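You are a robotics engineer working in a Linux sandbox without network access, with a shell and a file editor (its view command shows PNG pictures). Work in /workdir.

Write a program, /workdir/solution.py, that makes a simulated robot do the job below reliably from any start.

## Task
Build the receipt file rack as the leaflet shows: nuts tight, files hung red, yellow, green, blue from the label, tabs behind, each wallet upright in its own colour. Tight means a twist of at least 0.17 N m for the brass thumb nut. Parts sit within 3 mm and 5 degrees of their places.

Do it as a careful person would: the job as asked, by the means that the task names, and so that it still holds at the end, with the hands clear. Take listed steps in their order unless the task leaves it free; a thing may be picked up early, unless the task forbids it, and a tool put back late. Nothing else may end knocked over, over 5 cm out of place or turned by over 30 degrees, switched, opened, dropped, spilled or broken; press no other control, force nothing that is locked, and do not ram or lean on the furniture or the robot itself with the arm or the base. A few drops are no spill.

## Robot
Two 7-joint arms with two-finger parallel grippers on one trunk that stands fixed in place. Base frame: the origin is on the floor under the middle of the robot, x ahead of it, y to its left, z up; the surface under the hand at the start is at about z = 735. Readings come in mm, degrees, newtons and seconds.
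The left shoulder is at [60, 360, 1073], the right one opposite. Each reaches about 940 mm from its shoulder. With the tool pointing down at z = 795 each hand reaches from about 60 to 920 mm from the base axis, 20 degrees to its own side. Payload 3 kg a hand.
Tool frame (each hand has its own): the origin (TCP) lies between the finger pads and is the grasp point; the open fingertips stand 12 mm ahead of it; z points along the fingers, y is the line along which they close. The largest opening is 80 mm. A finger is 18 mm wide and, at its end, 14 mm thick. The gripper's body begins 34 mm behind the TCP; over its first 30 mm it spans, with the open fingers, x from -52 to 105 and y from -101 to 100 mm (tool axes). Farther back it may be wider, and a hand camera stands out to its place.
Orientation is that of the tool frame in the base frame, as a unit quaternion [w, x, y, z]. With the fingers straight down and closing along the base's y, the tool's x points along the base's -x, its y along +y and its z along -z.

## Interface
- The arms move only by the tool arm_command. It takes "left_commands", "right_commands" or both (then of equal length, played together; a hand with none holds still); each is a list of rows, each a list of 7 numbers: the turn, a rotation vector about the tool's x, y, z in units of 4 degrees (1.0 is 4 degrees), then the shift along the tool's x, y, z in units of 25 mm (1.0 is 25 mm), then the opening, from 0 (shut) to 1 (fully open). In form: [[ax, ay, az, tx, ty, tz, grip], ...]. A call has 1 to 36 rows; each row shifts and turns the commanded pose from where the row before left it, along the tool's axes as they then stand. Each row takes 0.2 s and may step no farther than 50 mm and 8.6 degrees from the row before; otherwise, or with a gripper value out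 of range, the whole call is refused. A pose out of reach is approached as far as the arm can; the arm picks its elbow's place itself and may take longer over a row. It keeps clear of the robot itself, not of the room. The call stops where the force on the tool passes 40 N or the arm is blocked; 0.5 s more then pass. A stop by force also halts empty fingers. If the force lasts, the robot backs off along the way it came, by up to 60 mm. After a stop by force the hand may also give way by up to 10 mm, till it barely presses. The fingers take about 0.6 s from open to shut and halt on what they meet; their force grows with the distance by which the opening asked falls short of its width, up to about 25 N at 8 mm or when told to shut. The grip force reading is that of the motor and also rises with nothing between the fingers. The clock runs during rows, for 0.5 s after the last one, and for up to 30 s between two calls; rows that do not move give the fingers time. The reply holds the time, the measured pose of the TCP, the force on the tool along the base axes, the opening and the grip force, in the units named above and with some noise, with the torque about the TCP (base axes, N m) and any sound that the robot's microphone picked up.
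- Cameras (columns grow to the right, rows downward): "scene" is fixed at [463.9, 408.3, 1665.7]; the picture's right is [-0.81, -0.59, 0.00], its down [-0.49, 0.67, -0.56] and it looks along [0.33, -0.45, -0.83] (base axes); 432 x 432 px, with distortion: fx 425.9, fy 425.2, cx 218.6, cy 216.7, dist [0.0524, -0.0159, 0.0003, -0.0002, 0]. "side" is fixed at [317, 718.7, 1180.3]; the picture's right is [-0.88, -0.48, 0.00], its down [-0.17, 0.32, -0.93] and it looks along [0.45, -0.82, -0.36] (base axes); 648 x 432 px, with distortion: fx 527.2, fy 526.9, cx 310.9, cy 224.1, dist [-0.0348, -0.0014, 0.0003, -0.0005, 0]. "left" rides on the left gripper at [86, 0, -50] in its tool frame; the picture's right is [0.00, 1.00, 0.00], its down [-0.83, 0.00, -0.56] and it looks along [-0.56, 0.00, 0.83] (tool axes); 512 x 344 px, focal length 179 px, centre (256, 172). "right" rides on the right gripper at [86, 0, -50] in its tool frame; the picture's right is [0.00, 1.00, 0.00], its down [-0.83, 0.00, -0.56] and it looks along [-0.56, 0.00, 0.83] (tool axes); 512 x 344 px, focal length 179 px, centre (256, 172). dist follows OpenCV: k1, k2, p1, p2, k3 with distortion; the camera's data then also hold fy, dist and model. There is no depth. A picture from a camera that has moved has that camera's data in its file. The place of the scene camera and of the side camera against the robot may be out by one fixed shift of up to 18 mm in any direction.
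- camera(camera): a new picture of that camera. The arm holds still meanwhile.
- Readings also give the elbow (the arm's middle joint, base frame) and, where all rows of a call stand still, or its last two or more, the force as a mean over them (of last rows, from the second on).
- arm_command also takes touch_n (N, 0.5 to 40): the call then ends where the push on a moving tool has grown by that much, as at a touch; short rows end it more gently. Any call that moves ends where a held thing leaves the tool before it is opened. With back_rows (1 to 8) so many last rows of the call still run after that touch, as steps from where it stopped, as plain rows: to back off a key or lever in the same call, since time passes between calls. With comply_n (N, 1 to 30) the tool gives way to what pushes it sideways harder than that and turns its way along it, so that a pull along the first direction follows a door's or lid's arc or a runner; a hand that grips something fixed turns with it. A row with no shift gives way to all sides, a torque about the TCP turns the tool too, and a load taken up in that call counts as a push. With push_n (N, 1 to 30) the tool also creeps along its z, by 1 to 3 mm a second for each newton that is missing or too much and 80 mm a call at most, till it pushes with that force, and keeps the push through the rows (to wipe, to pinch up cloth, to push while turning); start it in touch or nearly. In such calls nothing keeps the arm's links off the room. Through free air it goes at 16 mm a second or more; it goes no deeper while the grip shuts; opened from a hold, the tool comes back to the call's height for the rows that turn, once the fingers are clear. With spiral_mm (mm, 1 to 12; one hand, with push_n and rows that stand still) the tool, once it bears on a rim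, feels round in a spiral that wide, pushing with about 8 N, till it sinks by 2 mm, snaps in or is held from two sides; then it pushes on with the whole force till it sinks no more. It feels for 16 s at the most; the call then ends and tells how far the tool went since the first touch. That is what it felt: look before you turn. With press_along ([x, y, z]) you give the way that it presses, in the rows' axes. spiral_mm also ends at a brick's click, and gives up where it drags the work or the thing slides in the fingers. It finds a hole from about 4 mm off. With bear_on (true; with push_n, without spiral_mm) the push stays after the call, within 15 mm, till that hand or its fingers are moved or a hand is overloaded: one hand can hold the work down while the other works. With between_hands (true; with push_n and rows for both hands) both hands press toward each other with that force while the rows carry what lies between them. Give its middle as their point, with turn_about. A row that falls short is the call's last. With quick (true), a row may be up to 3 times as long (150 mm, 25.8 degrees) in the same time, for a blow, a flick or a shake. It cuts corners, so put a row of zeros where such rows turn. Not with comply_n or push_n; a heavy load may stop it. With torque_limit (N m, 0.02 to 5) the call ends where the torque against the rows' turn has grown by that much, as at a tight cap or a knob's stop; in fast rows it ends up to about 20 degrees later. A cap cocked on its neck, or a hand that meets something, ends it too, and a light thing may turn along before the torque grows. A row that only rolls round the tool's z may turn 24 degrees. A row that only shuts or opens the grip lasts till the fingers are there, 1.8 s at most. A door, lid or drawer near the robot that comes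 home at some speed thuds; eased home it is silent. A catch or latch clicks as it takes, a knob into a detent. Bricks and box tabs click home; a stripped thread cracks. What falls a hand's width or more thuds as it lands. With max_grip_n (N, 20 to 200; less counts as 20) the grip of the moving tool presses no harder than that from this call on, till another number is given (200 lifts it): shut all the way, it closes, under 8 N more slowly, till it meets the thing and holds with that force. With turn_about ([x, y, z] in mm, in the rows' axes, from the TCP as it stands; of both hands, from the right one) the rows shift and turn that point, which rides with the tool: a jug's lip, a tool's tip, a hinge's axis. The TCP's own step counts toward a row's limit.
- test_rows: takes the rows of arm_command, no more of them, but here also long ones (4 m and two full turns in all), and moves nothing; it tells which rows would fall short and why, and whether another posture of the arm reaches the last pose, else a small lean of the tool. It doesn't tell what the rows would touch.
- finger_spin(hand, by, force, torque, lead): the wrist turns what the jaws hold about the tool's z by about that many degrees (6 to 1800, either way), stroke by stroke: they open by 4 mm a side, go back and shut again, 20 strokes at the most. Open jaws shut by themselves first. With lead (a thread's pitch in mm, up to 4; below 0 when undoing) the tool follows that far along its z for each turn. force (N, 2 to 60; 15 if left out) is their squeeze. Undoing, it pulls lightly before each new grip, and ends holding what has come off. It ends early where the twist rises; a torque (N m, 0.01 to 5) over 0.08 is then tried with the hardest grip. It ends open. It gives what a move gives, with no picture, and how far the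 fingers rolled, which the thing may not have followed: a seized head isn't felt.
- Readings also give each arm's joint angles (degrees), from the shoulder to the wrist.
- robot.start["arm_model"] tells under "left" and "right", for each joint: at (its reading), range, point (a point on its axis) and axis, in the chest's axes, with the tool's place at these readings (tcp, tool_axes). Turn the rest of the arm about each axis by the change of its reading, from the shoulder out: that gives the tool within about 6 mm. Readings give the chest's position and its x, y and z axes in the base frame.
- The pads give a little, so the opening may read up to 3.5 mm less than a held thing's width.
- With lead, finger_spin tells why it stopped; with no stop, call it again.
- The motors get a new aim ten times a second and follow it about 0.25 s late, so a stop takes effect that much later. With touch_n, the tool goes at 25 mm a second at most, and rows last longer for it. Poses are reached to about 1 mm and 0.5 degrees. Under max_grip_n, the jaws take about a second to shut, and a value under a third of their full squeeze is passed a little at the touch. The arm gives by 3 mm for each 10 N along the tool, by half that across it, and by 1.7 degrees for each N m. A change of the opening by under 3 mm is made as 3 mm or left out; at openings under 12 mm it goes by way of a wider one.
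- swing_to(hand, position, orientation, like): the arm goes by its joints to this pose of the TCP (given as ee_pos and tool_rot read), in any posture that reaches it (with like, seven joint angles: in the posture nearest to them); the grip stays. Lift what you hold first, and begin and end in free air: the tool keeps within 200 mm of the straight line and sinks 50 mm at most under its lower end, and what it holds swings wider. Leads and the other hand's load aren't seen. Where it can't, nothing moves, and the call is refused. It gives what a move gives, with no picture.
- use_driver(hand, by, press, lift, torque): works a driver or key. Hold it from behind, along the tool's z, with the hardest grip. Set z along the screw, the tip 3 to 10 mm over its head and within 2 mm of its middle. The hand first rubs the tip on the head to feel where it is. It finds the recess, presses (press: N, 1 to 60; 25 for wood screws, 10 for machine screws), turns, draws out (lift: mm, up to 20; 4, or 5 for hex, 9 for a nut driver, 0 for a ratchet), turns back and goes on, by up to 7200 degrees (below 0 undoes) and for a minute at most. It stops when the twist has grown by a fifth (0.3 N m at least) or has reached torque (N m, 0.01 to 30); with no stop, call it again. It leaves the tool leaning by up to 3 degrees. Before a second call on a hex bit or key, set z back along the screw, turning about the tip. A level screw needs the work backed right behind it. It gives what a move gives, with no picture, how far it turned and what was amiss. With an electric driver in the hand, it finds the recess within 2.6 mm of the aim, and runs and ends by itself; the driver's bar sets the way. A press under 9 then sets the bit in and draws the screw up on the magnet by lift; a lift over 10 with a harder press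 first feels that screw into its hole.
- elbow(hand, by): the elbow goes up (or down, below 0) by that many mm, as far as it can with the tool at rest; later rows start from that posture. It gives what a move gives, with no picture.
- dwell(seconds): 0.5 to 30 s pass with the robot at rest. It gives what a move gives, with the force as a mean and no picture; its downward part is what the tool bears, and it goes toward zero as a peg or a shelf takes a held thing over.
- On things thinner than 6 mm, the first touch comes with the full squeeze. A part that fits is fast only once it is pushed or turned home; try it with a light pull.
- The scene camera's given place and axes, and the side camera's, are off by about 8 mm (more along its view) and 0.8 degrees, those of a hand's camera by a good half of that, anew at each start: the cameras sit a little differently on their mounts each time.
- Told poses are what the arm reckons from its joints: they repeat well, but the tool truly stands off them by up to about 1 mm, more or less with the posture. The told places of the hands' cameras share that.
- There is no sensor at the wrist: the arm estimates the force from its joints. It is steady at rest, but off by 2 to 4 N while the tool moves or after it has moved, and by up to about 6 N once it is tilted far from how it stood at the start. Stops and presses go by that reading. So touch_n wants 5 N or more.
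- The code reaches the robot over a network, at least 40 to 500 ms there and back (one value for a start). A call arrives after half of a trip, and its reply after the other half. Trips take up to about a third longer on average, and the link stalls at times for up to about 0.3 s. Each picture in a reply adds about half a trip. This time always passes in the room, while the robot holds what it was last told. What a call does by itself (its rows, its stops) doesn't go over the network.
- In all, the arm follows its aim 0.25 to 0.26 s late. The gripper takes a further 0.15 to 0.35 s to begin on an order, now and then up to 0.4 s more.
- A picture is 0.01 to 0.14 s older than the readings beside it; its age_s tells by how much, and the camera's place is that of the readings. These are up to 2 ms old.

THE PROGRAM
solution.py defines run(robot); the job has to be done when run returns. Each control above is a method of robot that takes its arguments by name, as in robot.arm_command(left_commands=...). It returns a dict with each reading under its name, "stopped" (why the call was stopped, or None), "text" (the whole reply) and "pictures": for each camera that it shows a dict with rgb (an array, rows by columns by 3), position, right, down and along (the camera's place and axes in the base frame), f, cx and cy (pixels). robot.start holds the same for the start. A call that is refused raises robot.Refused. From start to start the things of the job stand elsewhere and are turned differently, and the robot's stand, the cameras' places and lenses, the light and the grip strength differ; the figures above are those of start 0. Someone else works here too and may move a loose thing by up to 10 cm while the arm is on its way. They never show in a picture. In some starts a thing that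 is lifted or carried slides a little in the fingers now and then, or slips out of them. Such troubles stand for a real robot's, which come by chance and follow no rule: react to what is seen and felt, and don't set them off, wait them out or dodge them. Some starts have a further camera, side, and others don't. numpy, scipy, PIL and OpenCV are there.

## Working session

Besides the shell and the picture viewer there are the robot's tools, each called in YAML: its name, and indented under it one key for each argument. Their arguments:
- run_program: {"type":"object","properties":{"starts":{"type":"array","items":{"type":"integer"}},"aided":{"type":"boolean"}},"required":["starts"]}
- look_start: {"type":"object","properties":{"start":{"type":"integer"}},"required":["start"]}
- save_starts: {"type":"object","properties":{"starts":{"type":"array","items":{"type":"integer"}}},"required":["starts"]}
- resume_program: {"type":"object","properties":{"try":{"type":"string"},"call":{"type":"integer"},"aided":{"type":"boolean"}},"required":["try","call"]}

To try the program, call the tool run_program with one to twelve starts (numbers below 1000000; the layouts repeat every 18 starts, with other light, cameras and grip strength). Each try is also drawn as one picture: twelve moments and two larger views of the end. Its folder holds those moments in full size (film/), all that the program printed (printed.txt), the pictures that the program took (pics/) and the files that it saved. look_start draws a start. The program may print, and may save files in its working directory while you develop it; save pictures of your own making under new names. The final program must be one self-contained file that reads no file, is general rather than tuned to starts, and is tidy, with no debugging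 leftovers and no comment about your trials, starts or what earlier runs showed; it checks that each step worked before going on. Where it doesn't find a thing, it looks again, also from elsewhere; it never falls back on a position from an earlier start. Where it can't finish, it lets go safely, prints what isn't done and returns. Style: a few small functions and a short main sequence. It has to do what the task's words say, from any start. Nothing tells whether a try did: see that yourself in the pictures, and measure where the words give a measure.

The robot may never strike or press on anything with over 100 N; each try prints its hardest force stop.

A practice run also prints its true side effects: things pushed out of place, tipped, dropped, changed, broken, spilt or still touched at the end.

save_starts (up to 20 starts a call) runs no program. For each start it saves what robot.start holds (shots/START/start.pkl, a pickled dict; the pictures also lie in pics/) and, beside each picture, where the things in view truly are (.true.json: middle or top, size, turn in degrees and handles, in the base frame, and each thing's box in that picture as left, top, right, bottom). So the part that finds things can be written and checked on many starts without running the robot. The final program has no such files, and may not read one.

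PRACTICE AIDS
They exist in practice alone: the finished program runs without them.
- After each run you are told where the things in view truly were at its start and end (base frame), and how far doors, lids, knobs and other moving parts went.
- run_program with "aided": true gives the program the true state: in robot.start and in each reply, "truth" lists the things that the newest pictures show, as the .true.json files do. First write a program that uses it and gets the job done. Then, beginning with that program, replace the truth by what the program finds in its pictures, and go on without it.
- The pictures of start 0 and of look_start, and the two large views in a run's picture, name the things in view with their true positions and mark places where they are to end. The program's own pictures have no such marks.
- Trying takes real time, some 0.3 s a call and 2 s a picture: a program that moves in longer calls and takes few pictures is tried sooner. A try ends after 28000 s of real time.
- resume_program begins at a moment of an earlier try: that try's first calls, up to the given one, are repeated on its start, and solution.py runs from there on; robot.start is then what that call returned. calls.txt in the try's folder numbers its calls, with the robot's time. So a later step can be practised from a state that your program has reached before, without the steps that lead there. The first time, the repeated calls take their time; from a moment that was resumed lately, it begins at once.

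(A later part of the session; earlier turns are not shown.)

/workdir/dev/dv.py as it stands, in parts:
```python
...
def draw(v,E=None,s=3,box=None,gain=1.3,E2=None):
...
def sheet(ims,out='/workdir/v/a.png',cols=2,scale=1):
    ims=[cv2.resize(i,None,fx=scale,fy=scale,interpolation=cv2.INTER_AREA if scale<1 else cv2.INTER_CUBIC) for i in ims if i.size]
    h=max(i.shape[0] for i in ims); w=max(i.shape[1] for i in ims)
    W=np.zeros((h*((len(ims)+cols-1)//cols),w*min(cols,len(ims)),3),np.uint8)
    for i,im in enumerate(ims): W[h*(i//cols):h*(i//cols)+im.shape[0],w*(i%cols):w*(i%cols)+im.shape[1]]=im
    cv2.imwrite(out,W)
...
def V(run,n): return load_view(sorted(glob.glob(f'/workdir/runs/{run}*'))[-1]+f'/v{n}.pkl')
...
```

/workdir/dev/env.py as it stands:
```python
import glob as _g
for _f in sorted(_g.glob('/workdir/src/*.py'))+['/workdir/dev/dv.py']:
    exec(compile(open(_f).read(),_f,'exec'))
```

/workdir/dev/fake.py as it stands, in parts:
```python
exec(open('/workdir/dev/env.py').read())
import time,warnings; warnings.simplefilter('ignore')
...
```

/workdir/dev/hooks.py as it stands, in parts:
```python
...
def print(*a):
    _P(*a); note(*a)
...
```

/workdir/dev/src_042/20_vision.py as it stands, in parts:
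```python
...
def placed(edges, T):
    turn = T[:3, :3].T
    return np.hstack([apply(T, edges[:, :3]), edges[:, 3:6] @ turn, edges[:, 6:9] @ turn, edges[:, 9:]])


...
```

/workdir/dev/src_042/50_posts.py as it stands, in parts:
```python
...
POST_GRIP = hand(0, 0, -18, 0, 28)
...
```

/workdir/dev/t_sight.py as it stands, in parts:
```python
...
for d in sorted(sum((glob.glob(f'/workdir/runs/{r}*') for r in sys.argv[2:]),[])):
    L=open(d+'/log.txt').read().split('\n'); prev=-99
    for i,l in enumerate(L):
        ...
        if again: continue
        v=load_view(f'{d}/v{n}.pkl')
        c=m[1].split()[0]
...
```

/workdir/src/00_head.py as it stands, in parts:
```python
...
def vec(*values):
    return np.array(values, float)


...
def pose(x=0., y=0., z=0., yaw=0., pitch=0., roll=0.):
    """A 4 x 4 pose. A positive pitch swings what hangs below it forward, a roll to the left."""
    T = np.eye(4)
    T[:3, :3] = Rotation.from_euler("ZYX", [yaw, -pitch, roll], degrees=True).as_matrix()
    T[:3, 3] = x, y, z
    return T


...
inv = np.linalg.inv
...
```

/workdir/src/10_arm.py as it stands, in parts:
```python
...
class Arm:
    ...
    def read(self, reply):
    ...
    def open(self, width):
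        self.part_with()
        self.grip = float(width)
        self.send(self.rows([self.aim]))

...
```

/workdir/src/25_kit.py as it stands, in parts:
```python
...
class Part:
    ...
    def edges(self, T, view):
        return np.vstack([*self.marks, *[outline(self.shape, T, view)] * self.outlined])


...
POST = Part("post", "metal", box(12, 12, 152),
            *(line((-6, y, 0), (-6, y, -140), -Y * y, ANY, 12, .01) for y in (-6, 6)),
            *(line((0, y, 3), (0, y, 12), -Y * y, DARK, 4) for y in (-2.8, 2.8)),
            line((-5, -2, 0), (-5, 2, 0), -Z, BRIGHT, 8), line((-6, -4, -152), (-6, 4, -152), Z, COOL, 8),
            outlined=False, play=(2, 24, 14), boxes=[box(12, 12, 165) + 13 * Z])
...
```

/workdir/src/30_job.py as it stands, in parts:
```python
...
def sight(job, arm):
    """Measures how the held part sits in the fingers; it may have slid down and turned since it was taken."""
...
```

View /workdir/v/a.png

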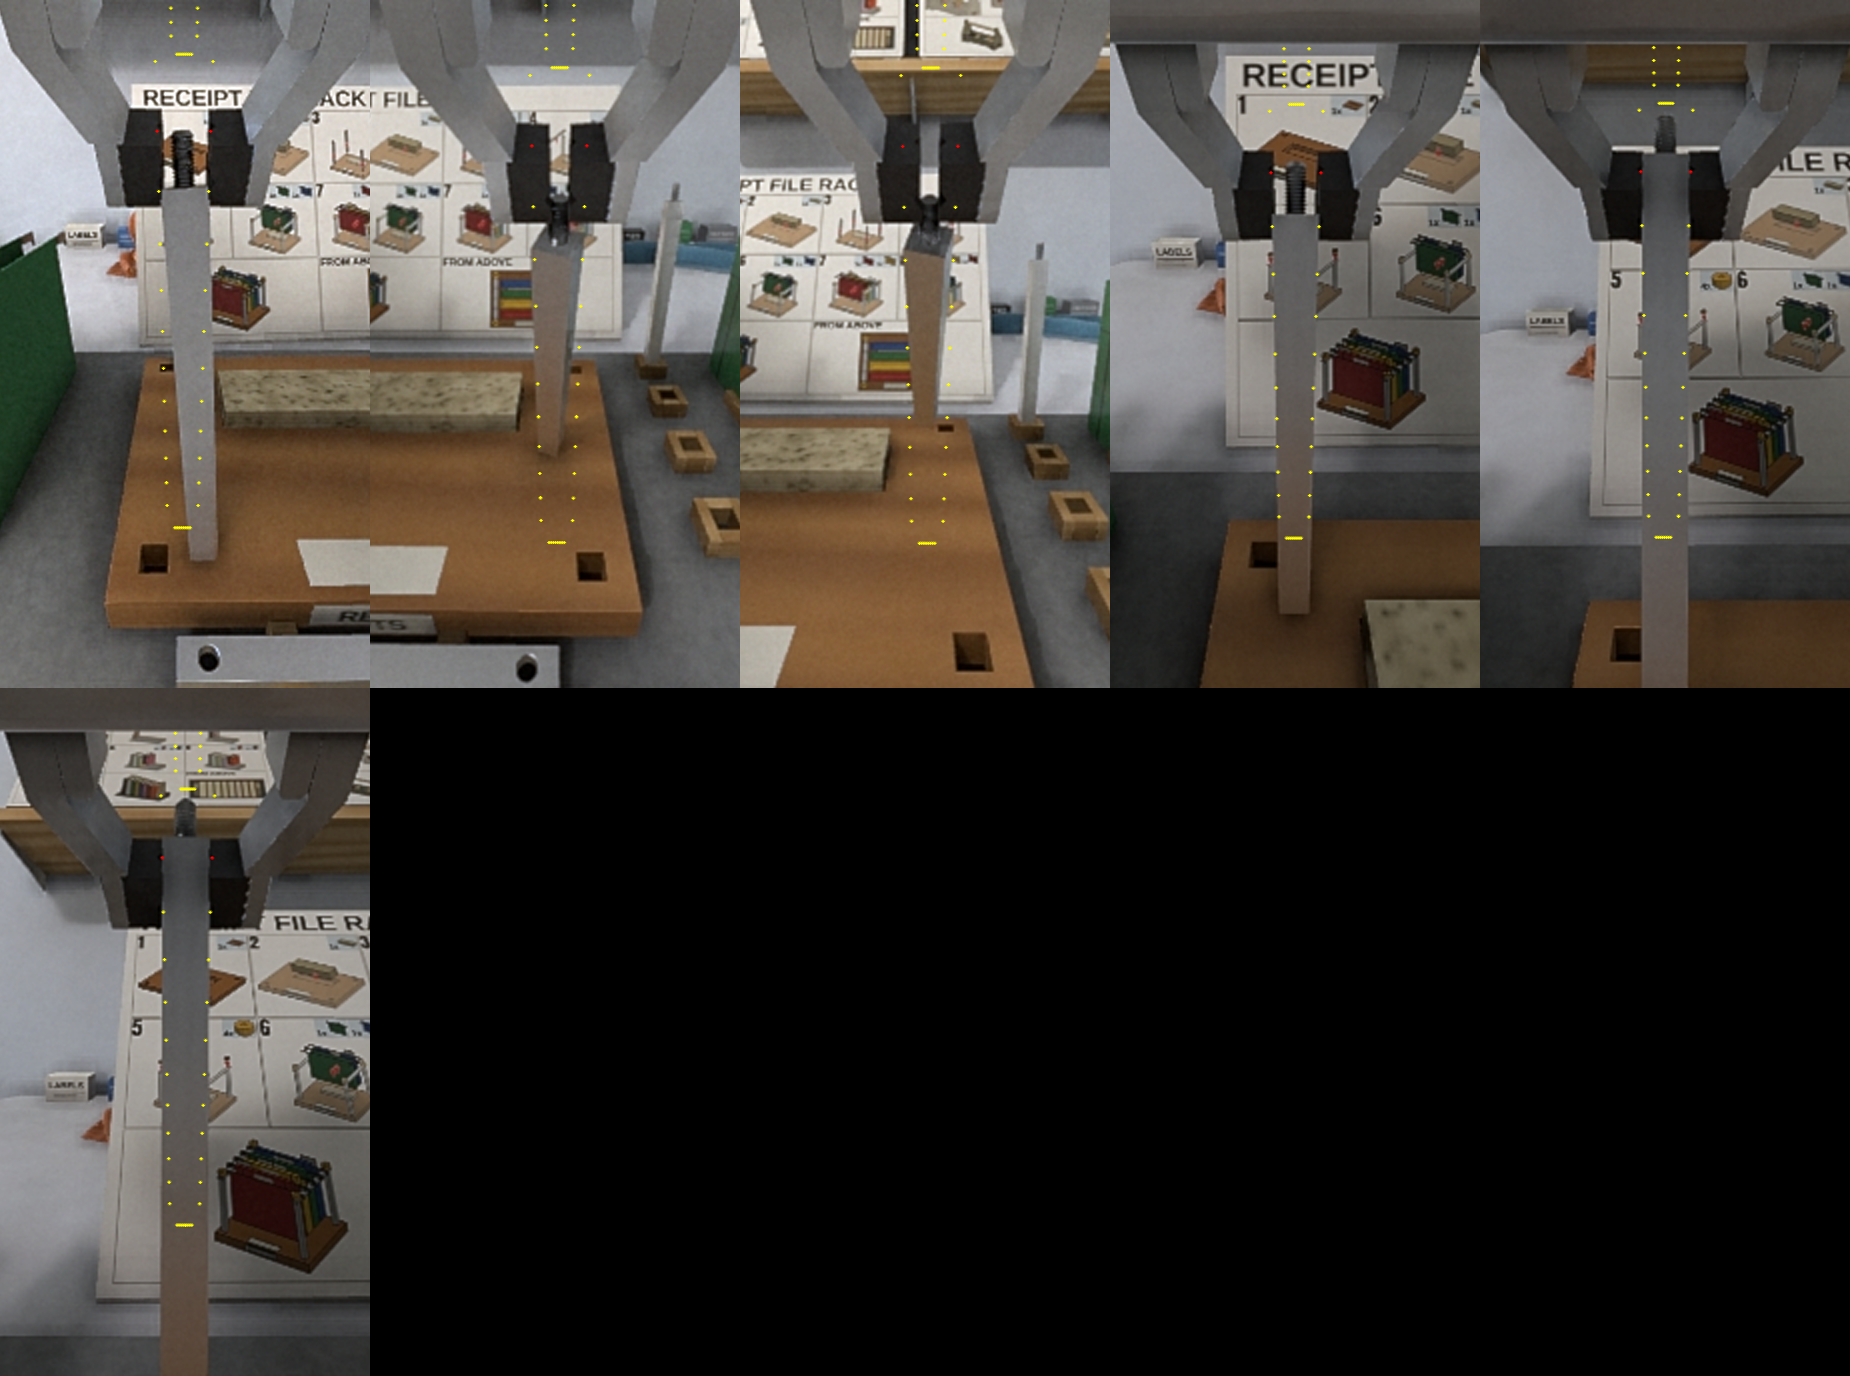

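```bash
cd /workdir; cat > /tmp/a.py <<'E'
exec(open('/workdir/dev/env.py').read())
import re
from types import SimpleNamespace as NS
cases=[]
for d in sorted(glob.glob('runs/0[345]*_start*')):
    if int(d[5:8])<37 or not os.path.exists(d+'/log.txt'): continue
    prev=-99
    for m in re.finditer(r'\[(\d+)\] sight post \d+ \[(.*?)\] (\S+)',open(d+'/log.txt').read()):
        n=int(m[1])
        if n-prev>11 and os.path.exists(f'{d}/v{n}.pkl'): cases.append((d[5:],n,vec(*map(float,m[2].split())),float(m[3])))
        prev=n
print(len(cases)); pickle.dump(cases,open('/tmp/posts.pkl','wb'))
out=[]
def note(*a): out.append(a)
def run(c,play):
    v=V(c[0],c[1]); POST.play=play
    arm=NS(look=lambda:v,tool=v.tool,load=inv(POST_GRIP))
    try: sight(NS(part=POST),arm)
    except Trouble: pass
    return out[-1][3],out[-1][4],v
ims=[]
for c in cases:
    a,sa,v=run(c,(2,24,14)); b,sb,v=run(c,(2,34,14))
    if np.abs(a-b).max()>1 or abs(b[2])>3 or abs(b[4])>3 or sb<.65 or v.opening<10:
        print(c[0],c[1],a,round(sa,2),b,round(sb,2),v.opening)
        T=v.tool@inv(POST_GRIP)@pose(*b); im=draw(v,placed(POST.edges(T,v),T),1.5)[:,300:470].copy(); cv2.putText(im,f'{c[0][-2:]} {c[1]}',(5,20),0,.6,(0,255,255),1); ims.append(im)
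sheet(ims,cols=11)
E
time python3 /tmp/a.py
```

```text
232
037_start18 91 [ 2.71  0.21 -6.43 -0.01 -0.83  0.28] 0.96 [ 3.29  0.2  -6.37 -0.01 -1.07  0.28] 0.96 11.5
037_start18 110 [ 0.39  0.12 -5.34  0.01  0.33 -0.4 ] 0.96 [ 2.31  0.13 -5.19  0.   -0.45 -0.4 ] 0.93 11.5
037_start18 130 [ 1.05  0.03 -4.82 -0.01  0.71  0.02] 0.96 [-1.5   0.04 -5.1  -0.01  1.76  0.05] 0.91 11.5
037_start18 148 [ 2.66  0.13 -6.95  0.   -0.67  0.19] 0.91 [-1.24  0.21 -7.29  0.01  0.93  0.19] 0.93 11.5
037_start18 167 [-0.41  0.09 -5.86  0.01  0.54 -0.31] 0.96 [-1.24  0.14 -5.95  0.01  0.88 -0.34] 0.96 11.5
037_start20 124 [ 3.44 -1.   -6.57  0.   -0.74  0.06] 0.96 [ 3.44 -1.   -6.57  0.   -0.74  0.06] 0.96 11.8
037_start20 145 [-2.78 -0.48 -7.01  0.02  1.04 -0.18] 0.87 [-2.79 -0.48 -7.01  0.02  1.04 -0.18] 0.87 11.8
037_start20 165 [-1.4  -0.94 -6.36  0.02  1.32  0.17] 0.98 [-1.05 -1.   -6.35  0.01  1.19  0.2 ] 0.98 11.8
037_start20 184 [ 1.58 -0.59 -6.83  0.01 -0.37  0.07] 0.91 [-0.1  -0.6  -6.89  0.01  0.3   0.08] 0.93 11.8
037_start22 102 [ 3.37 -1.33 -6.12  0.02 -1.26  0.14] 0.87 [-0.69 -1.25 -6.45  0.03  0.41  0.11] 0.85 11.6
037_start22 122 [ 0.22 -0.79 -3.22  0.01 -0.62 -0.13] 0.78 [-3.65 -0.52 -6.55  0.02  1.64 -0.32] 0.88 11.6
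037_start22 142 [ 3.29 -1.37 -6.8  -0.01 -1.1   0.25] 0.93 [-4.16 -1.   -7.38  0.02  1.92  0.04] 0.79 11.6
037_start22 161 [-3.78 -1.21 -6.73 -0.    1.71  0.31] 0.81 [ 1.08 -1.39 -6.34  0.01 -0.27  0.43] 0.87 11.6
037_start22 180 [ -3.78  -1.11 -26.34   0.02  13.29  -1.18] 0.92 [-0.28 -1.06 -1.16  0.01  0.98 -0.56] 0.59 10.9
037_start23 93 [-4.24  0.65 -6.91 -0.02  2.36  0.26] 0.81 [-4.26  0.65 -6.91 -0.02  2.37  0.26] 0.81 11.9
037_start23 111 [ 2.62  0.77 -7.01  0.   -1.46 -0.17] 0.96 [ 4.28  0.71 -4.09 -0.   -2.78 -0.1 ] 0.91 11.9
037_start23 132 [-4.    0.68 -6.81 -0.03  1.55  0.1 ] 0.88 [-3.99  0.68 -6.81 -0.03  1.55  0.1 ] 0.88 11.9
037_start23 151 [-2.99  0.7  -6.79 -0.02  1.53  0.12] 0.87 [ 0.36  1.15 -0.67 -0.01 -1.29 -0.14] 0.85 11.9
037_start23 171 [-0.02  0.68 -6.65  0.01  0.24  0.03] 0.93 [-0.02  0.68 -6.65  0.01  0.24  0.03] 0.93 11.9
037_start24 104 [-1.24 -0.6  -5.9  -0.01  0.86  0.24] 0.93 [ 2.65 -0.52 -5.79 -0.   -0.68  0.24] 0.96 11.6
037_start24 123 [ 3.42 -0.33 -6.75 -0.01 -1.49 -0.12] 0.91 [ 0.62 -0.46 -6.93 -0.02 -0.34 -0.06] 0.91 11.6
037_start24 144 [ 0.51 -0.1  -7.27 -0.   -0.24 -0.08] 0.96 [-0.31 -0.1  -7.29 -0.01  0.08 -0.09] 0.96 11.6
037_start24 164 [-0.53 -0.27 -6.69  0.01 -0.03 -0.1 ] 1.0 [ 0.02 -0.27 -6.68  0.01 -0.24 -0.1 ] 1.0 11.6
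037_start24 182 [ 1.11 -0.33 -6.67  0.   -0.32  0.28] 0.98 [ 1.1  -0.33 -6.67  0.   -0.32  0.28] 0.98 11.6
037_start25 98 [-2.12  0.   -7.09  0.    1.28  0.02] 0.98 [  1.04   0.12 -11.53   0.01   1.2   -0.03] 0.8 11.8
037_start25 116 [ 0.11  0.95 -6.43 -0.02  0.54 -0.09] 0.93 [ 0.12  0.95 -6.43 -0.02  0.54 -0.09] 0.93 11.8
037_start25 138 [-2.35 -0.08 -6.85 -0.01  1.3   0.15] 0.98 [ 0.49  0.13  0.67  0.01 -1.73  0.  ] 0.83 11.8
037_start25 157 [ 1.82  0.14 -7.46 -0.   -0.49 -0.11] 0.98 [ 0.42  0.11 -7.47 -0.    0.05 -0.1 ] 0.98 11.8
037_start25 175 [ 0.59  0.06 -7.32 -0.   -0.37 -0.01] 0.83 [ 1.26  0.05 -5.3   0.   -1.15  0.  ] 0.74 11.8
037_start26 93 [-1.3  -0.16 -6.45  0.01  1.2  -0.08] 0.91 [ 3.4  -0.19 -6.09  0.   -0.7  -0.01] 0.96 11.7
037_start27 93 [ 3.86  0.55 -5.94 -0.   -1.51  0.  ] 1.0 [ 1.88  0.63 -5.98  0.01 -0.73 -0.05] 1.0 11.5
037_start27 113 [-2.24  0.76 -6.91  0.01  1.19 -0.15] 0.91 [-2.25  0.76 -6.91  0.01  1.2  -0.15] 0.91 11.9
037_start27 143 [ 2.05  0.17 -4.97 -0.01 -1.32  0.16] 0.96 [-0.96  0.3  -5.06 -0.   -0.12  0.1 ] 0.93 11.5
037_start27 162 [ 3.96  0.24 -6.27 -0.   -1.73  0.3 ] 0.98 [ 3.97  0.24 -6.27 -0.   -1.73  0.3 ] 0.98 11.5
037_start27 182 [-0.4   0.04 -6.9   0.   -0.27 -0.2 ] 0.93 [-0.39  0.04 -6.89  0.   -0.27 -0.21] 0.93 11.9
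037_start28 104 [ 0.42 -0.01 -5.88  0.02  0.09 -0.18] 0.87 [ 0.71 -0.45  3.09 -0.   -2.34  0.11] 0.72 11.8
037_start28 125 [-2.93  0.19 -6.86  0.01  1.   -0.08] 0.98 [ 2.58  0.31 -6.43 -0.   -1.24 -0.12] 0.89 11.8
037_start28 153 [ 1.06 -0.14 -7.6   0.   -0.2  -0.11] 0.93 [ 0.49 -0.18 -7.62 -0.    0.02 -0.07] 0.93 11.8
037_start28 172 [-0.67 -0.37 -6.77 -0.02  0.71  0.26] 0.93 [-0.66 -0.37 -6.77 -0.02  0.71  0.26] 0.93 11.8
037_start28 191 [-0.95 -0.18  3.87 -0.    3.87  0.89] 0.43 [-0.06  0.4   0.23  0.01  0.68 -0.59] 0.42 13.0
037_start30 101 [ 2.57 -0.25 -6.46 -0.01 -0.44  0.02] 0.96 [ 0.35 -0.19 -6.44 -0.02  0.42 -0.  ] 0.96 11.7
037_start30 119 [ 2.82 -0.62 -5.97 -0.01 -0.44  0.14] 1.0 [-1.3  -0.48 -6.12  0.01  1.19  0.06] 1.0 11.7
037_start30 140 [-3.02 -0.45 -6.96 -0.01  1.71  0.17] 0.87 [ 0.46 -0.43  0.48 -0.01 -1.65  0.17] 0.77 11.7
037_start30 160 [-1.93 -0.33 -6.33  0.01  1.31  0.05] 0.83 [-1.94 -0.33 -6.33  0.01  1.31  0.05] 0.83 11.7
037_start30 180 [ 0.69  0.   -4.92  0.    0.26  0.04] 0.89 [ 1.83 -0.08 -5.19 -0.   -3.32  0.08] 0.89 11.7
040_start0 172 [-0.64  0.23 -6.39 -0.02  0.44 -0.13] 0.89 [ 1.56  0.21 -6.25 -0.01 -0.44 -0.11] 0.93 11.7
040_start0 190 [-0.67  0.23 -7.09 -0.01  0.74 -0.3 ] 1.0 [-0.68  0.23 -7.09 -0.01  0.74 -0.3 ] 1.0 11.7
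040_start22 136 [-0.82 -0.67 -6.54  0.01  0.84 -0.01] 0.85 [ 0.92 -0.69 -6.39  0.01  0.13  0.  ] 0.84 11.6
040_start22 156 [ 0.23 -0.72 -3.42  0.02 -0.61 -0.12] 0.83 [-3.46 -0.53 -7.3   0.03  1.71 -0.21] 0.88 11.6
040_start3 237 [-1.68 -0.05 -6.86 -0.01  0.82  0.31] 0.96 [ 1.33  0.08 -6.75  0.   -0.37  0.25] 0.93 11.5
040_start3 273 [ 1.48  0.04 -6.81  0.   -0.77 -0.06] 1.0 [ 0.78 -0.55  1.59 -0.02 -2.63  0.38] 0.8 11.5
040_start3 293 [ 0.82  0.21 -6.24  0.01 -1.37 -0.23] 0.93 [-0.88  0.13 -6.3   0.01 -0.69 -0.19] 0.96 11.5
040_start4 136 [ 2.24  0.11 -6.62 -0.01 -0.81  0.33] 0.84 [ 2.23  0.11 -6.62 -0.01 -0.81  0.33] 0.84 11.8
040_start4 156 [ 4.03  0.64 -6.55  0.01 -1.75 -0.09] 0.96 [ 4.02  0.64 -6.55  0.01 -1.74 -0.09] 0.96 11.8
040_start4 202 [  3.32   0.47 -12.94  -0.    -1.07  -0.4 ] 0.95 [  2.17   0.53 -13.    -0.    -0.61  -0.41] 0.98 11.8
040_start4 280 [  1.21   0.53 -10.59   0.02   0.79   0.07] 0.89 [  2.33   0.53 -10.51   0.01   0.34   0.09] 0.87 11.8
040_start4 299 [-0.67  0.07 -5.63  0.01 -1.17  0.06] 0.93 [ 0.47  0.   -5.48  0.01 -1.65  0.12] 0.91 11.8
040_start5 171 [-1.74 -0.87 -6.04  0.02  0.75  0.07] 0.87 [-1.75 -0.87 -6.04  0.02  0.76  0.07] 0.87 11.6
040_start5 190 [ 0.52 -0.37 -5.9  -0.02 -0.15 -0.22] 0.93 [ 0.52 -0.37 -5.9  -0.02 -0.15 -0.22] 0.93 11.6
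040_start5 211 [ 4.6  -1.52 -6.84 -0.   -3.61  0.45] 0.91 [ 1.19 -1.35 -0.36 -0.   -4.1   0.28] 0.72 11.6
040_start5 230 [ 4.63 -1.35 -6.87  0.01 -3.81  0.1 ] 0.87 [ 1.23 -1.29 -7.    0.   -2.4   0.11] 0.89 11.6
040_start5 250 [ 0.46 -1.31 -4.34  0.   -1.67  0.22] 1.0 [ 0.46 -1.31 -4.34  0.   -1.67  0.22] 1.0 11.6
041_start0 133 [  2.16   0.34 -24.07   0.     0.87  -0.27] 0.89 [  2.15   0.34 -24.07   0.     0.88  -0.27] 0.89 11.4
041_start0 198 [  1.6    0.15 -12.56   0.     0.47   0.5 ] 0.95 [  1.62   0.18 -12.37  -0.02   2.6    0.28] 0.82 11.6
041_start0 220 [-0.26  0.24 -7.81 -0.    0.03  0.13] 0.98 [-0.26  0.24 -7.81 -0.    0.03  0.13] 0.98 11.7
041_start17 318 [ 1.92  0.72 -8.25 -0.01 -0.59  0.01] 0.98 [ 1.65  0.72 -8.27 -0.01 -0.48  0.01] 0.98 11.5
041_start17 339 [ 3.72  0.76 -7.28  0.01 -1.57  0.06] 0.87 [ 1.73  0.76 -7.31  0.01 -0.77  0.07] 0.84 11.5
041_start17 613 [ 0.4   1.09 -8.39 -0.01  0.23  0.19] 0.89 [ 1.52  1.08 -8.33 -0.01 -0.22  0.16] 0.91 11.5
041_start17 736 [  1.86   1.3  -15.51  -0.     1.23  -0.34] 0.89 [ -3.51   0.8  -15.4   -0.03   3.23  -0.04] 0.8 11.5
041_start17 758 [  3.84   0.85 -21.08   0.01  -4.51  -0.21] 0.8 [  5.01   0.79 -21.19   0.01  -4.96  -0.19] 0.8 11.3
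041_start3 346 [-0.61  0.19 -7.37  0.01  0.23  0.11] 0.96 [ 1.06  0.28 -7.33  0.   -0.43  0.08] 0.91 11.5
041_start3 366 [-0.62 -0.15 -6.41  0.02  0.34 -0.13] 0.96 [ 0.47 -0.42 -0.53  0.   -1.57  0.04] 0.8 11.5
041_start3 388 [-1.38  0.26 -5.87  0.02 -0.74  0.03] 0.91 [-3.47  0.24 -4.29  0.   -0.32  0.03] 0.91 11.5
041_start3 551 [  0.64  -0.07 -13.25  -0.01   1.3    0.09] 0.95 [  3.36   0.07 -13.34   0.     0.28   0.03] 0.98 11.3
041_start4 177 [ -3.16   0.08 -13.55   0.01   2.27   0.37] 0.89 [  0.75   0.07 -13.39  -0.01   0.75   0.44] 0.93 11.6
041_start4 198 [ 3.7   0.39 -6.37  0.01 -1.51  0.16] 0.96 [ 3.69  0.39 -6.37  0.01 -1.51  0.16] 0.96 11.8
041_start8 169 [  0.67   0.11 -24.42   0.01  -0.76  -1.05] 0.93 [  3.5    0.11 -24.98   0.    -1.74  -0.97] 0.91 11.1
041_start8 190 [ 2.92 -0.38 -6.1  -0.   -1.53  0.06] 0.96 [ 3.51 -0.36 -6.05 -0.   -1.77  0.05] 0.96 11.6
042_start46 150 [ 1.38 -0.28 -6.79 -0.01 -0.5   0.15] 0.82 [ 0.79 -0.29 -6.82 -0.01 -0.26  0.18] 0.8 11.6
042_start46 171 [-0.54  0.65 -7.03 -0.02 -1.21 -0.42] 0.96 [ 4.3   0.73 -5.32 -0.   -3.55 -0.48] 0.93 11.6
042_start46 192 [-2.48  0.13 -6.71  0.02 -0.2  -0.08] 0.87 [-1.34  0.07 -6.66  0.02 -0.66 -0.05] 0.87 11.6
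042_start46 211 [-0.62 -0.09 -6.49 -0.01 -1.19  0.11] 0.8 [ 0.5  -0.1  -6.42 -0.02 -1.65  0.14] 0.78 11.6
042_start46 231 [-0.44 -0.05 -4.02 -0.01 -1.09 -0.07] 0.8 [-0.42 -0.05 -4.01 -0.01 -1.1  -0.07] 0.83 11.6
042_start47 145 [ 2.34  0.26 -7.15  0.   -0.42 -0.09] 0.86 [-3.01  0.08 -7.11 -0.01  1.63  0.09] 0.85 11.5
042_start47 166 [ 1.25  0.02 -6.68  0.01 -1.73  0.18] 0.96 [ 1.51  0.02 -6.66  0.01 -1.84  0.17] 0.96 11.5
042_start47 187 [ 0.53  0.07 -6.3   0.01 -1.95 -0.02] 0.96 [ 0.55  0.08 -6.3   0.01 -1.95 -0.03] 0.96 11.5
042_start47 207 [-1.2   0.43 -7.05  0.   -1.21 -0.29] 0.98 [-1.19  0.44 -7.05  0.   -1.22 -0.29] 0.98 11.5
042_start47 228 [ 3.32  0.33 -7.91 -0.   -2.77 -0.44] 0.95 [ 3.34  0.33 -7.91 -0.   -2.78 -0.44] 0.95 11.5
042_start48 172 [-1.75 -0.1  -6.52  0.01  0.8   0.1 ] 0.96 [ 2.74 -0.26 -6.39 -0.01 -0.97  0.22] 0.93 11.7
042_start48 192 [ 0.09  0.12 -6.11 -0.   -1.58 -0.01] 0.96 [-1.9  -0.05 -6.24  0.   -0.76  0.08] 0.93 11.7
042_start51 133 [ 4.38 -0.54 -5.27  0.01 -2.95 -0.05] 0.95 [ 4.36 -0.54 -5.27  0.01 -2.94 -0.05] 0.95 11.7
042_start53 142 [ 0.1   0.14 -1.12  0.01 -1.12  0.1 ] 0.91 [ 1.85 -0.17 -6.55 -0.01 -0.5   0.18] 0.93 11.6
042_start53 161 [ 1.94  0.98 -6.62  0.   -2.21 -0.3 ] 0.96 [ 1.65  0.98 -6.63 -0.   -2.09 -0.29] 0.96 11.6
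042_start53 182 [-3.62 -0.24 -6.84 -0.03  0.37  0.25] 0.96 [-3.62 -0.24 -6.84 -0.03  0.37  0.25] 0.96 11.6
042_start53 201 [-2.84 -0.19 -6.79  0.01  0.28 -0.14] 0.98 [-2.84 -0.19 -6.79  0.01  0.28 -0.14] 0.98 11.6
042_start53 219 [-3.42  0.14 -6.69  0.01  0.44 -0.08] 0.92 [-3.42  0.14 -6.69  0.01  0.44 -0.08] 0.92 11.6
042_start54 131 [ 2.61 -0.01 -7.6   0.01 -1.27  0.08] 0.93 [ 2.6  -0.01 -7.6   0.01 -1.26  0.08] 0.93 11.7
042_start54 151 [ 3.72 -0.41 -6.11 -0.   -1.69 -0.16] 0.91 [ 0.62 -0.47  0.46  0.   -2.1  -0.07] 0.8 11.8
042_start54 172 [ 2.67 -0.05 -5.61 -0.01 -2.27 -0.03] 0.98 [-3.32 -0.21 -5.95 -0.01  0.18  0.08] 0.94 11.8
042_start54 192 [-0.09 -0.09 -6.33  0.01 -1.43 -0.15] 0.91 [ 0.26 -0.04 -6.81 -0.   -7.38 -0.49] 0.87 11.7
042_start56 159 [ 0.21  0.09 -5.74  0.01 -0.04 -0.27] 0.91 [ 0.21  0.09 -5.74  0.01 -0.04 -0.27] 0.91 11.9
042_start56 180 [ 0.44  1.88 -2.78 -0.01 -1.63 -0.29] 0.64 [ 0.44  1.88 -2.78 -0.01 -1.63 -0.29] 0.64 11.9
042_start56 201 [-1.47  0.22 -7.71  0.   -0.24 -0.03] 0.93 [-1.47  0.22 -7.71  0.   -0.24 -0.03] 0.93 11.9
042_start56 220 [-0.52  0.14 -7.83 -0.   -1.46  0.01] 0.89 [ 4.08  0.02 -3.28  0.01 -4.42  0.05] 0.89 11.9
042_start56 239 [ 0.69 -0.32 -5.06  0.   -2.35 -0.05] 1.0 [ 0.69 -0.32 -5.06  0.   -2.35 -0.05] 1.0 11.9
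042_start57 149 [-3.67 -0.55 -6.93  0.    1.49  0.17] 0.77 [-0.8  -0.9  -2.99 -0.01 -0.59  0.38] 0.83 11.9
042_start57 170 [ 0.61 -0.49 -5.48  0.01 -2.17 -0.28] 0.96 [ 0.61 -0.49 -5.48  0.01 -2.17 -0.28] 0.96 11.9
042_start58 165 [ 2.6  -0.37 -7.38  0.01 -1.25 -0.02] 0.93 [-1.7  -0.12 -7.33  0.01  0.41 -0.1 ] 0.89 11.5
042_start58 186 [-1.32  1.16 -6.43 -0.02 -1.74 -0.33] 0.98 [ 3.02  1.23 -6.53 -0.   -3.45 -0.34] 0.96 11.5
042_start58 208 [-0.99 -0.06 -7.8   0.01 -1.02 -0.03] 0.91 [-2.44  0.04 -7.77  0.01 -0.46 -0.05] 0.92 11.5
042_start58 228 [-3.78 -0.11 -7.16 -0.01  0.77 -0.15] 0.9 [-3.78 -0.11 -7.16 -0.01  0.77 -0.15] 0.9 11.5
042_start58 247 [-2.74 -0.24 -7.53 -0.01 -0.71  0.07] 0.98 [-2.75 -0.23 -7.53 -0.01 -0.7   0.06] 0.98 11.5
042_start62 136 [ 2.54 -0.59 -6.95 -0.   -1.19  0.03] 0.93 [-3.53 -0.49 -7.23  0.01  1.22  0.  ] 0.96 11.7
042_start62 156 [-1.68  0.3  -6.67 -0.01 -0.08 -0.24] 0.85 [ 3.71  0.55 -6.52 -0.01 -2.24 -0.35] 0.93 11.7
042_start62 180 [-2.97 -0.08 -6.57  0.    0.46 -0.13] 0.91 [-1.25 -0.18 -6.49  0.   -0.23 -0.06] 0.91 11.7
042_start62 199 [ 0.01 -0.46 -6.78 -0.01 -1.16 -0.06] 0.96 [-0.68 -0.46 -4.34 -0.   -1.47 -0.05] 0.85 11.7
042_start62 219 [-1.15 -0.33 -7.88  0.01 -0.51 -0.01] 0.93 [-1.15 -0.33 -7.88  0.01 -0.51 -0.01] 0.93 11.7
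049_start63 133 [ 2.7  -0.61 -9.33 -0.   -0.79  0.18] 0.95 [ 2.7  -0.61 -9.33 -0.   -0.79  0.18] 0.95 11.5
049_start66 148 [-1.2   0.18  0.3  -0.01  0.5  -0.04] 0.98 [-0.07  0.03  0.47 -0.01  0.03  0.02] 0.97 11.6
049_start70 211 [ 2.83 -0.01  3.18  0.02 -1.03  0.07] 0.93 [-1.25 -0.01  2.64  0.01  0.71  0.1 ] 0.93 11.7
049_start75 190 [ 2.67  0.07  1.07 -0.01 -0.78 -0.18] 0.93 [-0.1  -0.02  0.82  0.01  0.36 -0.13] 0.9 11.6
049_start80 158 [-0.01 -0.34  0.23  0.03  0.8  -0.07] 0.97 [ 3.66 -0.32  0.55  0.01 -0.7  -0.05] 0.98 11.5
054_start81 137 [  0.25  -0.29 -17.57  -0.02   0.75  -0.  ] 0.98 [  1.04  -0.31 -17.71  -0.02  -0.9   -0.01] 0.76 11.5
054_start81 275 [ 0.27  0.31 -5.87 -0.    0.71 -0.33] 0.87 [-0.87  0.34 -6.   -0.01  1.17 -0.36] 0.87 11.8
054_start81 296 [ -0.22  -0.2  -17.5   -0.02  -0.25   0.06] 0.89 [ -0.78  -0.2  -17.49  -0.02  -0.03   0.07] 0.89 11.5
054_start82 152 [-0.11  1.01 -0.52 -0.    0.38 -3.31] 0.5 [-0.11  1.01 -0.52 -0.    0.38 -3.31] 0.5 11.4
054_start82 248 [ -2.5   -0.78 -16.57  -0.     1.74   0.62] 0.93 [  0.49  -0.72 -16.61  -0.01   0.61   0.58] 1.0 11.7
054_start83 150 [ -2.04  -0.3  -25.64   0.02   1.01  -3.07] 0.96 [-0.03  0.92  0.19 -0.01 -0.18 -2.96] 0.68 11.3
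054_start83 309 [ -2.86  -0.54 -22.88   0.     2.63   0.18] 0.94 [ -3.4   -0.52 -25.18   0.     1.37   0.14] 0.83 11.2
054_start83 340 [ -0.9   -0.2  -18.05   0.01   0.41   0.1 ] 1.0 [ -0.91  -0.2  -18.05   0.01   0.41   0.1 ] 1.0 11.4
054_start84 151 [  3.78  -0.94   1.21  -0.   -11.77   0.88] 0.46 [  4.48  -1.08  -2.56  -0.01 -11.22   1.03] 0.48 11.7
054_start84 249 [ 1.93  0.52 -4.3  -0.    0.19 -0.01] 0.96 [ 1.93  0.52 -4.3  -0.    0.19 -0.01] 0.96 11.7
054_start84 292 [  3.66   0.42 -25.96   0.    -0.68   0.44] 0.98 [  2.49   0.45 -25.85  -0.    -1.46   0.5 ] 0.8 11.4
054_start84 345 [-0.1   0.23 -5.33 -0.    0.49 -0.16] 1.0 [-0.1   0.23 -5.33 -0.    0.49 -0.16] 1.0 11.7
054_start84 365 [-1.31  0.36  2.28 -0.01  0.06  0.16] 0.94 [ 2.99  0.35  2.69 -0.   -1.73  0.17] 0.93 11.7
054_start87 156 [  5.18   0.42  -9.97   0.01 -11.6   -0.35] 0.73 [  5.62  -0.01 -11.73   0.   -11.43  -0.02] 0.77 11.5
054_start89 141 [ 2.05 -0.18  0.24  0.01 -0.27  0.05] 0.89 [-2.81 -0.09 -0.42  0.01  1.76  0.04] 0.89 11.6
054_start89 201 [  6.71   0.06   0.35   0.   -12.97  -0.22] 0.55 [ 1.58  0.33 -3.56 -0.   -9.91 -0.18] 0.52 4.4
054_start89 309 [-0.32 -0.06 -3.25  0.01  0.99  0.1 ] 0.93 [-0.32 -0.06 -3.25  0.01  0.99  0.1 ] 0.93 11.6
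real	1m6.943s
user	1m44.359s
sys	0m9.567s
```

View /workdir/v/a.png

```text
read_image /workdir/v/a.png failed: ret.returncode=1, ret.stderr=b'convert: the picture is 1870x6708 pixels; each side may be at most 4096\n'
```

```bash
cd /workdir && wc -l src/*.py && cat src/00_head.py src/10_arm.py
```

```text
  103 src/00_head.py
  142 src/10_arm.py
  266 src/20_vision.py
   65 src/25_kit.py
  278 src/30_job.py
   77 src/40_weight.py
   55 src/50_posts.py
   47 src/55_rails.py
  168 src/60_nuts.py
  105 src/70_files.py
   53 src/80_wallets.py
  340 src/85_strays.py
   67 src/90_main.py
 1766 total
"""Builds the receipt file rack: weight, posts, rails, nuts, files, wallets.

Lengths are in mm and angles in degrees. Every part is found by fitting its edges to pictures of
the hand cameras, which are calibrated on the rack's base at the start.
"""
from functools import lru_cache

import cv2
import numpy as np
from scipy.spatial.transform import Rotation

X, Y, Z = np.eye(3)


class Trouble(Exception):
    """A step did not work."""


# ---------------------------------------------------------------- poses

def vec(*values):
    return np.array(values, float)


def unit(v):
    return v / np.maximum(np.linalg.norm(v, axis=-1, keepdims=True), 1e-9)


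def pose(x=0., y=0., z=0., yaw=0., pitch=0., roll=0.):
    """A 4 x 4 pose. A positive pitch swings what hangs below it forward, a roll to the left."""
    T = np.eye(4)
    T[:3, :3] = Rotation.from_euler("ZYX", [yaw, -pitch, roll], degrees=True).as_matrix()
    T[:3, 3] = x, y, z
    return T


DOWN = np.diag([-1., 1., -1., 1.])      # fingers down, hand camera toward the robot
inv = np.linalg.inv


def at(T):
    return T[:3, 3].copy()


def moved(T, shift):
    return pose(*shift) @ T


def apply(T, points):
    return np.asarray(points, float) @ T[:3, :3].T + T[:3, 3]


def turn_of(T):
    return Rotation.from_matrix(T[:3, :3]).as_rotvec(degrees=True)


def angle(A, B):
    return np.linalg.norm(turn_of(inv(A) @ B))


def tilt_of(T):
    return np.degrees(np.arccos(np.clip(T[2, 2], -1, 1)))


def yaw_of(T):
    return np.degrees(np.arctan2(-T[0, 1], T[1, 1]))


def about(point, turn):
    """The motion that turns things about a point by a rotation vector."""
    T = np.eye(4)
    T[:3, :3] = Rotation.from_rotvec(turn, degrees=True).as_matrix()
    return pose(*point) @ T @ pose(*-np.asarray(point))


def numbers(T):
    """The six numbers from which pose builds T."""
    return np.r_[at(T), Rotation.from_matrix(T[:3, :3]).as_euler("ZYX", degrees=True) * (1, -1, 1)]


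def hand(*place):
    return pose(*place) @ DOWN


def blend(A, B, share):
    """A tool pose on the way from A to B, on which the hand never turns its back to the robot."""
    if angle(A, B) < 45:
        return pose(*share * (at(B) - at(A))) @ about(at(A), share * turn_of(B @ inv(A))) @ A
    return hand(*(1 - share) * numbers(A @ DOWN) + share * numbers(B @ DOWN))


def raised(T, height):
    return moved(T, (0, 0, max(0, height - T[2, 3])))


def distance(A, B):
    return np.linalg.norm(at(A) - at(B))


def shifted_to(T, x, y):
    return moved(T, (x - T[0, 3], y - T[1, 3], 0))


# ---------------------------------------------------------------- arms

STRETCH = 719.          # shoulder to wrist, with the elbow straight


class Arm:
    """One arm with its gripper and hand camera."""

    def __init__(self, job, robot, name):
        self.job, self.robot, self.name, self.side = job, robot, name, 1 if name == "left" else -1
        self.shoulder = vec(*robot.start["chest position"]) + robot.start["arm_model"][name]["point"][0]
        self.mount, self.bias, self.white = np.zeros(6), np.zeros(3), np.ones(3)
        self.read(robot.start)
        self.aim, self.grip, self.holding = self.tool, min(self.width, 80.), False

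    def read(self, reply):
        w, x, y, z = reply[self.name + "_tool_rot"]
        self.tool = pose(*reply[self.name + "_ee_pos"] - self.bias)
        self.tool[:3, :3] = Rotation.from_quat([x, y, z, w]).as_matrix()
        self.width = reply[self.name + "_gripper_width"]
        self.force = vec(*reply[self.name + "_wrist_force"])
        self.torque = vec(*reply[self.name + "_ft_torque"])
        self.joints, self.elbow = reply[self.name + "_joint angles"], reply[self.name + "_elbow"]

    def slack(self, T):
        """By how much the wrist stays within the arm's stretch at this tool pose."""
        wrist = at(T) - 207 * T[:3, 2] - self.shoulder
        along = wrist @ T[:3, 2]
        return STRETCH - np.hypot(along, np.sqrt(wrist @ wrist - along ** 2) - 88)

    def rows(self, targets, step=40., turn=8.):
        """Rows that lead through the targets, in the whole tenths in which the arm takes them."""
        rows = []
        for target in targets:
            start = self.aim
            sweep = angle(start, target)
            if sweep >= 45:
                sweep = np.abs(numbers(target @ DOWN) - numbers(start @ DOWN))[3:].sum()
            count = np.ceil(max(1, distance(start, target) / step, sweep / turn))
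            for share in np.arange(1, count + 1) / count:
                change = inv(self.aim) @ blend(start, target, share)
                spin, shift = turn_of(change).round(1), at(change).round(1)
                rows.append([*(spin / 4).tolist(), *(shift / 25).tolist(), self.grip / 80])
                self.aim = self.aim @ pose(*shift) @ about((0, 0, 0), spin)
        return rows

    def follows(self, *targets):
        """Asks the robot whether the arm can go along a path."""
        aim, rows = self.aim, self.rows(targets, 300, 30)
        self.aim = aim
        text = self.robot.test_rows(**{self.name + "_commands": rows[:36]})["text"]
        note("test", len(rows), text[:300])  #dev
        return "short by" not in text

    def send(self, rows, **options):
        """Plays rows and tells whether they were stopped."""
        for first in range(0, len(rows), 36):
            reply = self.robot.arm_command(**{self.name + "_commands": rows[first:first + 36]}, **options)
            self.read(reply)
            short = "short by" in reply["text"]
            if reply["stopped"] or short:
                self.aim = self.tool
            if self.holding and self.width < self.holding / 3:
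                self.part_with()
                note("LOST", self.job.part.name, six(self.job.loose), self.width, "after", self.robot.last["time_s"] - self.since, at(self.tool) - self.whence)  #dev
                raise Trouble(f"the {self.job.part.name} slipped out of the fingers")
            if short:
                raise Trouble(f"the {self.name} arm cannot reach that far")
            if reply["stopped"]:
                return True
        return False

    def glide(self, *targets, step=40., turn=8.):
        """Commands a path. A turn of the hand swings the elbow out, so that is lifted when it nears the wall."""
        rows = self.rows(targets, step, turn)
        while rows:
            swings = np.cumsum([10 * np.linalg.norm(row[:3]) for row in rows])
            count = max(1, np.sum(swings < self.job.elbow_room(self)))
            if self.send(rows[:count]):
                raise Trouble(f"the {self.name} hand met something on its way")
            if self.job.elbow_room(self) < 40:
                self.read(self.robot.elbow(hand=self.name, by=150))
                note("elbow", self.elbow, self.joints, at(self.tool), self.robot.last["text"][-200:])  #dev
            rows = rows[count:]

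    def move(self, *targets, step=40., turn=8., within=3.):
        """Goes along a path that ends in free air, and makes up for what the hand is off at the end."""
        self.glide(*targets, step=step, turn=turn)
        error = inv(self.aim) @ self.tool
        if max(np.linalg.norm(at(error)), 2.5 * np.linalg.norm(turn_of(error))) > within:
            self.aim = self.tool
            self.glide(targets[-1])

    def swing(self, target, like=(0, -20, 0, 145, 0, 55, 0)):
        """Goes to a pose by the joints, and leaves them in a given posture."""
        x, y, z, w = Rotation.from_matrix(target[:3, :3]).as_quat().tolist()
        self.read(self.robot.swing_to(hand=self.name, position=(at(target) + self.bias).tolist(),
                                      orientation=[w, x, y, z], like=list(like)))
        self.aim = self.tool
        note("swing", self.name, at(self.tool) - at(target), angle(self.tool, target), self.joints)  #dev

    def feel(self, target, force=5., step=3.):
        """Moves slowly and tells whether the hand touched something."""
        start = self.aim
        touched = self.send(self.rows([target], step), touch_n=force)
        if touched:
            way = at(target) - at(start)
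            self.aim = blend(start, target, (at(self.tool) - at(start)) @ way / (way @ way))
        return touched

    def press(self, target, force, way=-Z, step=4., **options):
        """Moves while it pushes one way with a force."""
        along = (way @ self.aim[:3, :3]).tolist()
        self.send(self.rows(4 * [target], step), push_n=force, press_along=along, **options)
        self.aim = moved(self.aim, way * ((at(self.tool) - at(self.aim)) @ way))

    def part_with(self):
        """Notes where the held part leaves the fingers."""
        if self.holding:
            self.job.loose, self.holding = self.tool @ self.load, False

    def open(self, width):
        self.part_with()
        self.grip = float(width)
        self.send(self.rows([self.aim]))

    def shut(self, thickness, grip):
        """Takes hold of a part of about that thickness, with the hand at grip in the part's frame."""
        self.open(0)
        if not max(thickness - 4, .3) < self.width < thickness + 2.5:
            raise Trouble(f"the grip closed to {self.width} mm on a part of {thickness} mm")
        self.holding, self.load = self.width, inv(grip)
        self.since, self.whence = self.robot.last["time_s"], at(self.tool)  #dev

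    def look(self):
        self.send(self.rows([self.aim]))
        picture = self.robot.camera(camera=self.name)["pictures"][self.name]
        picture["position"] = picture["position"] - self.bias
        self.view = View(picture, self.mount, self.white, self.tool, self.width)
        return self.view
```

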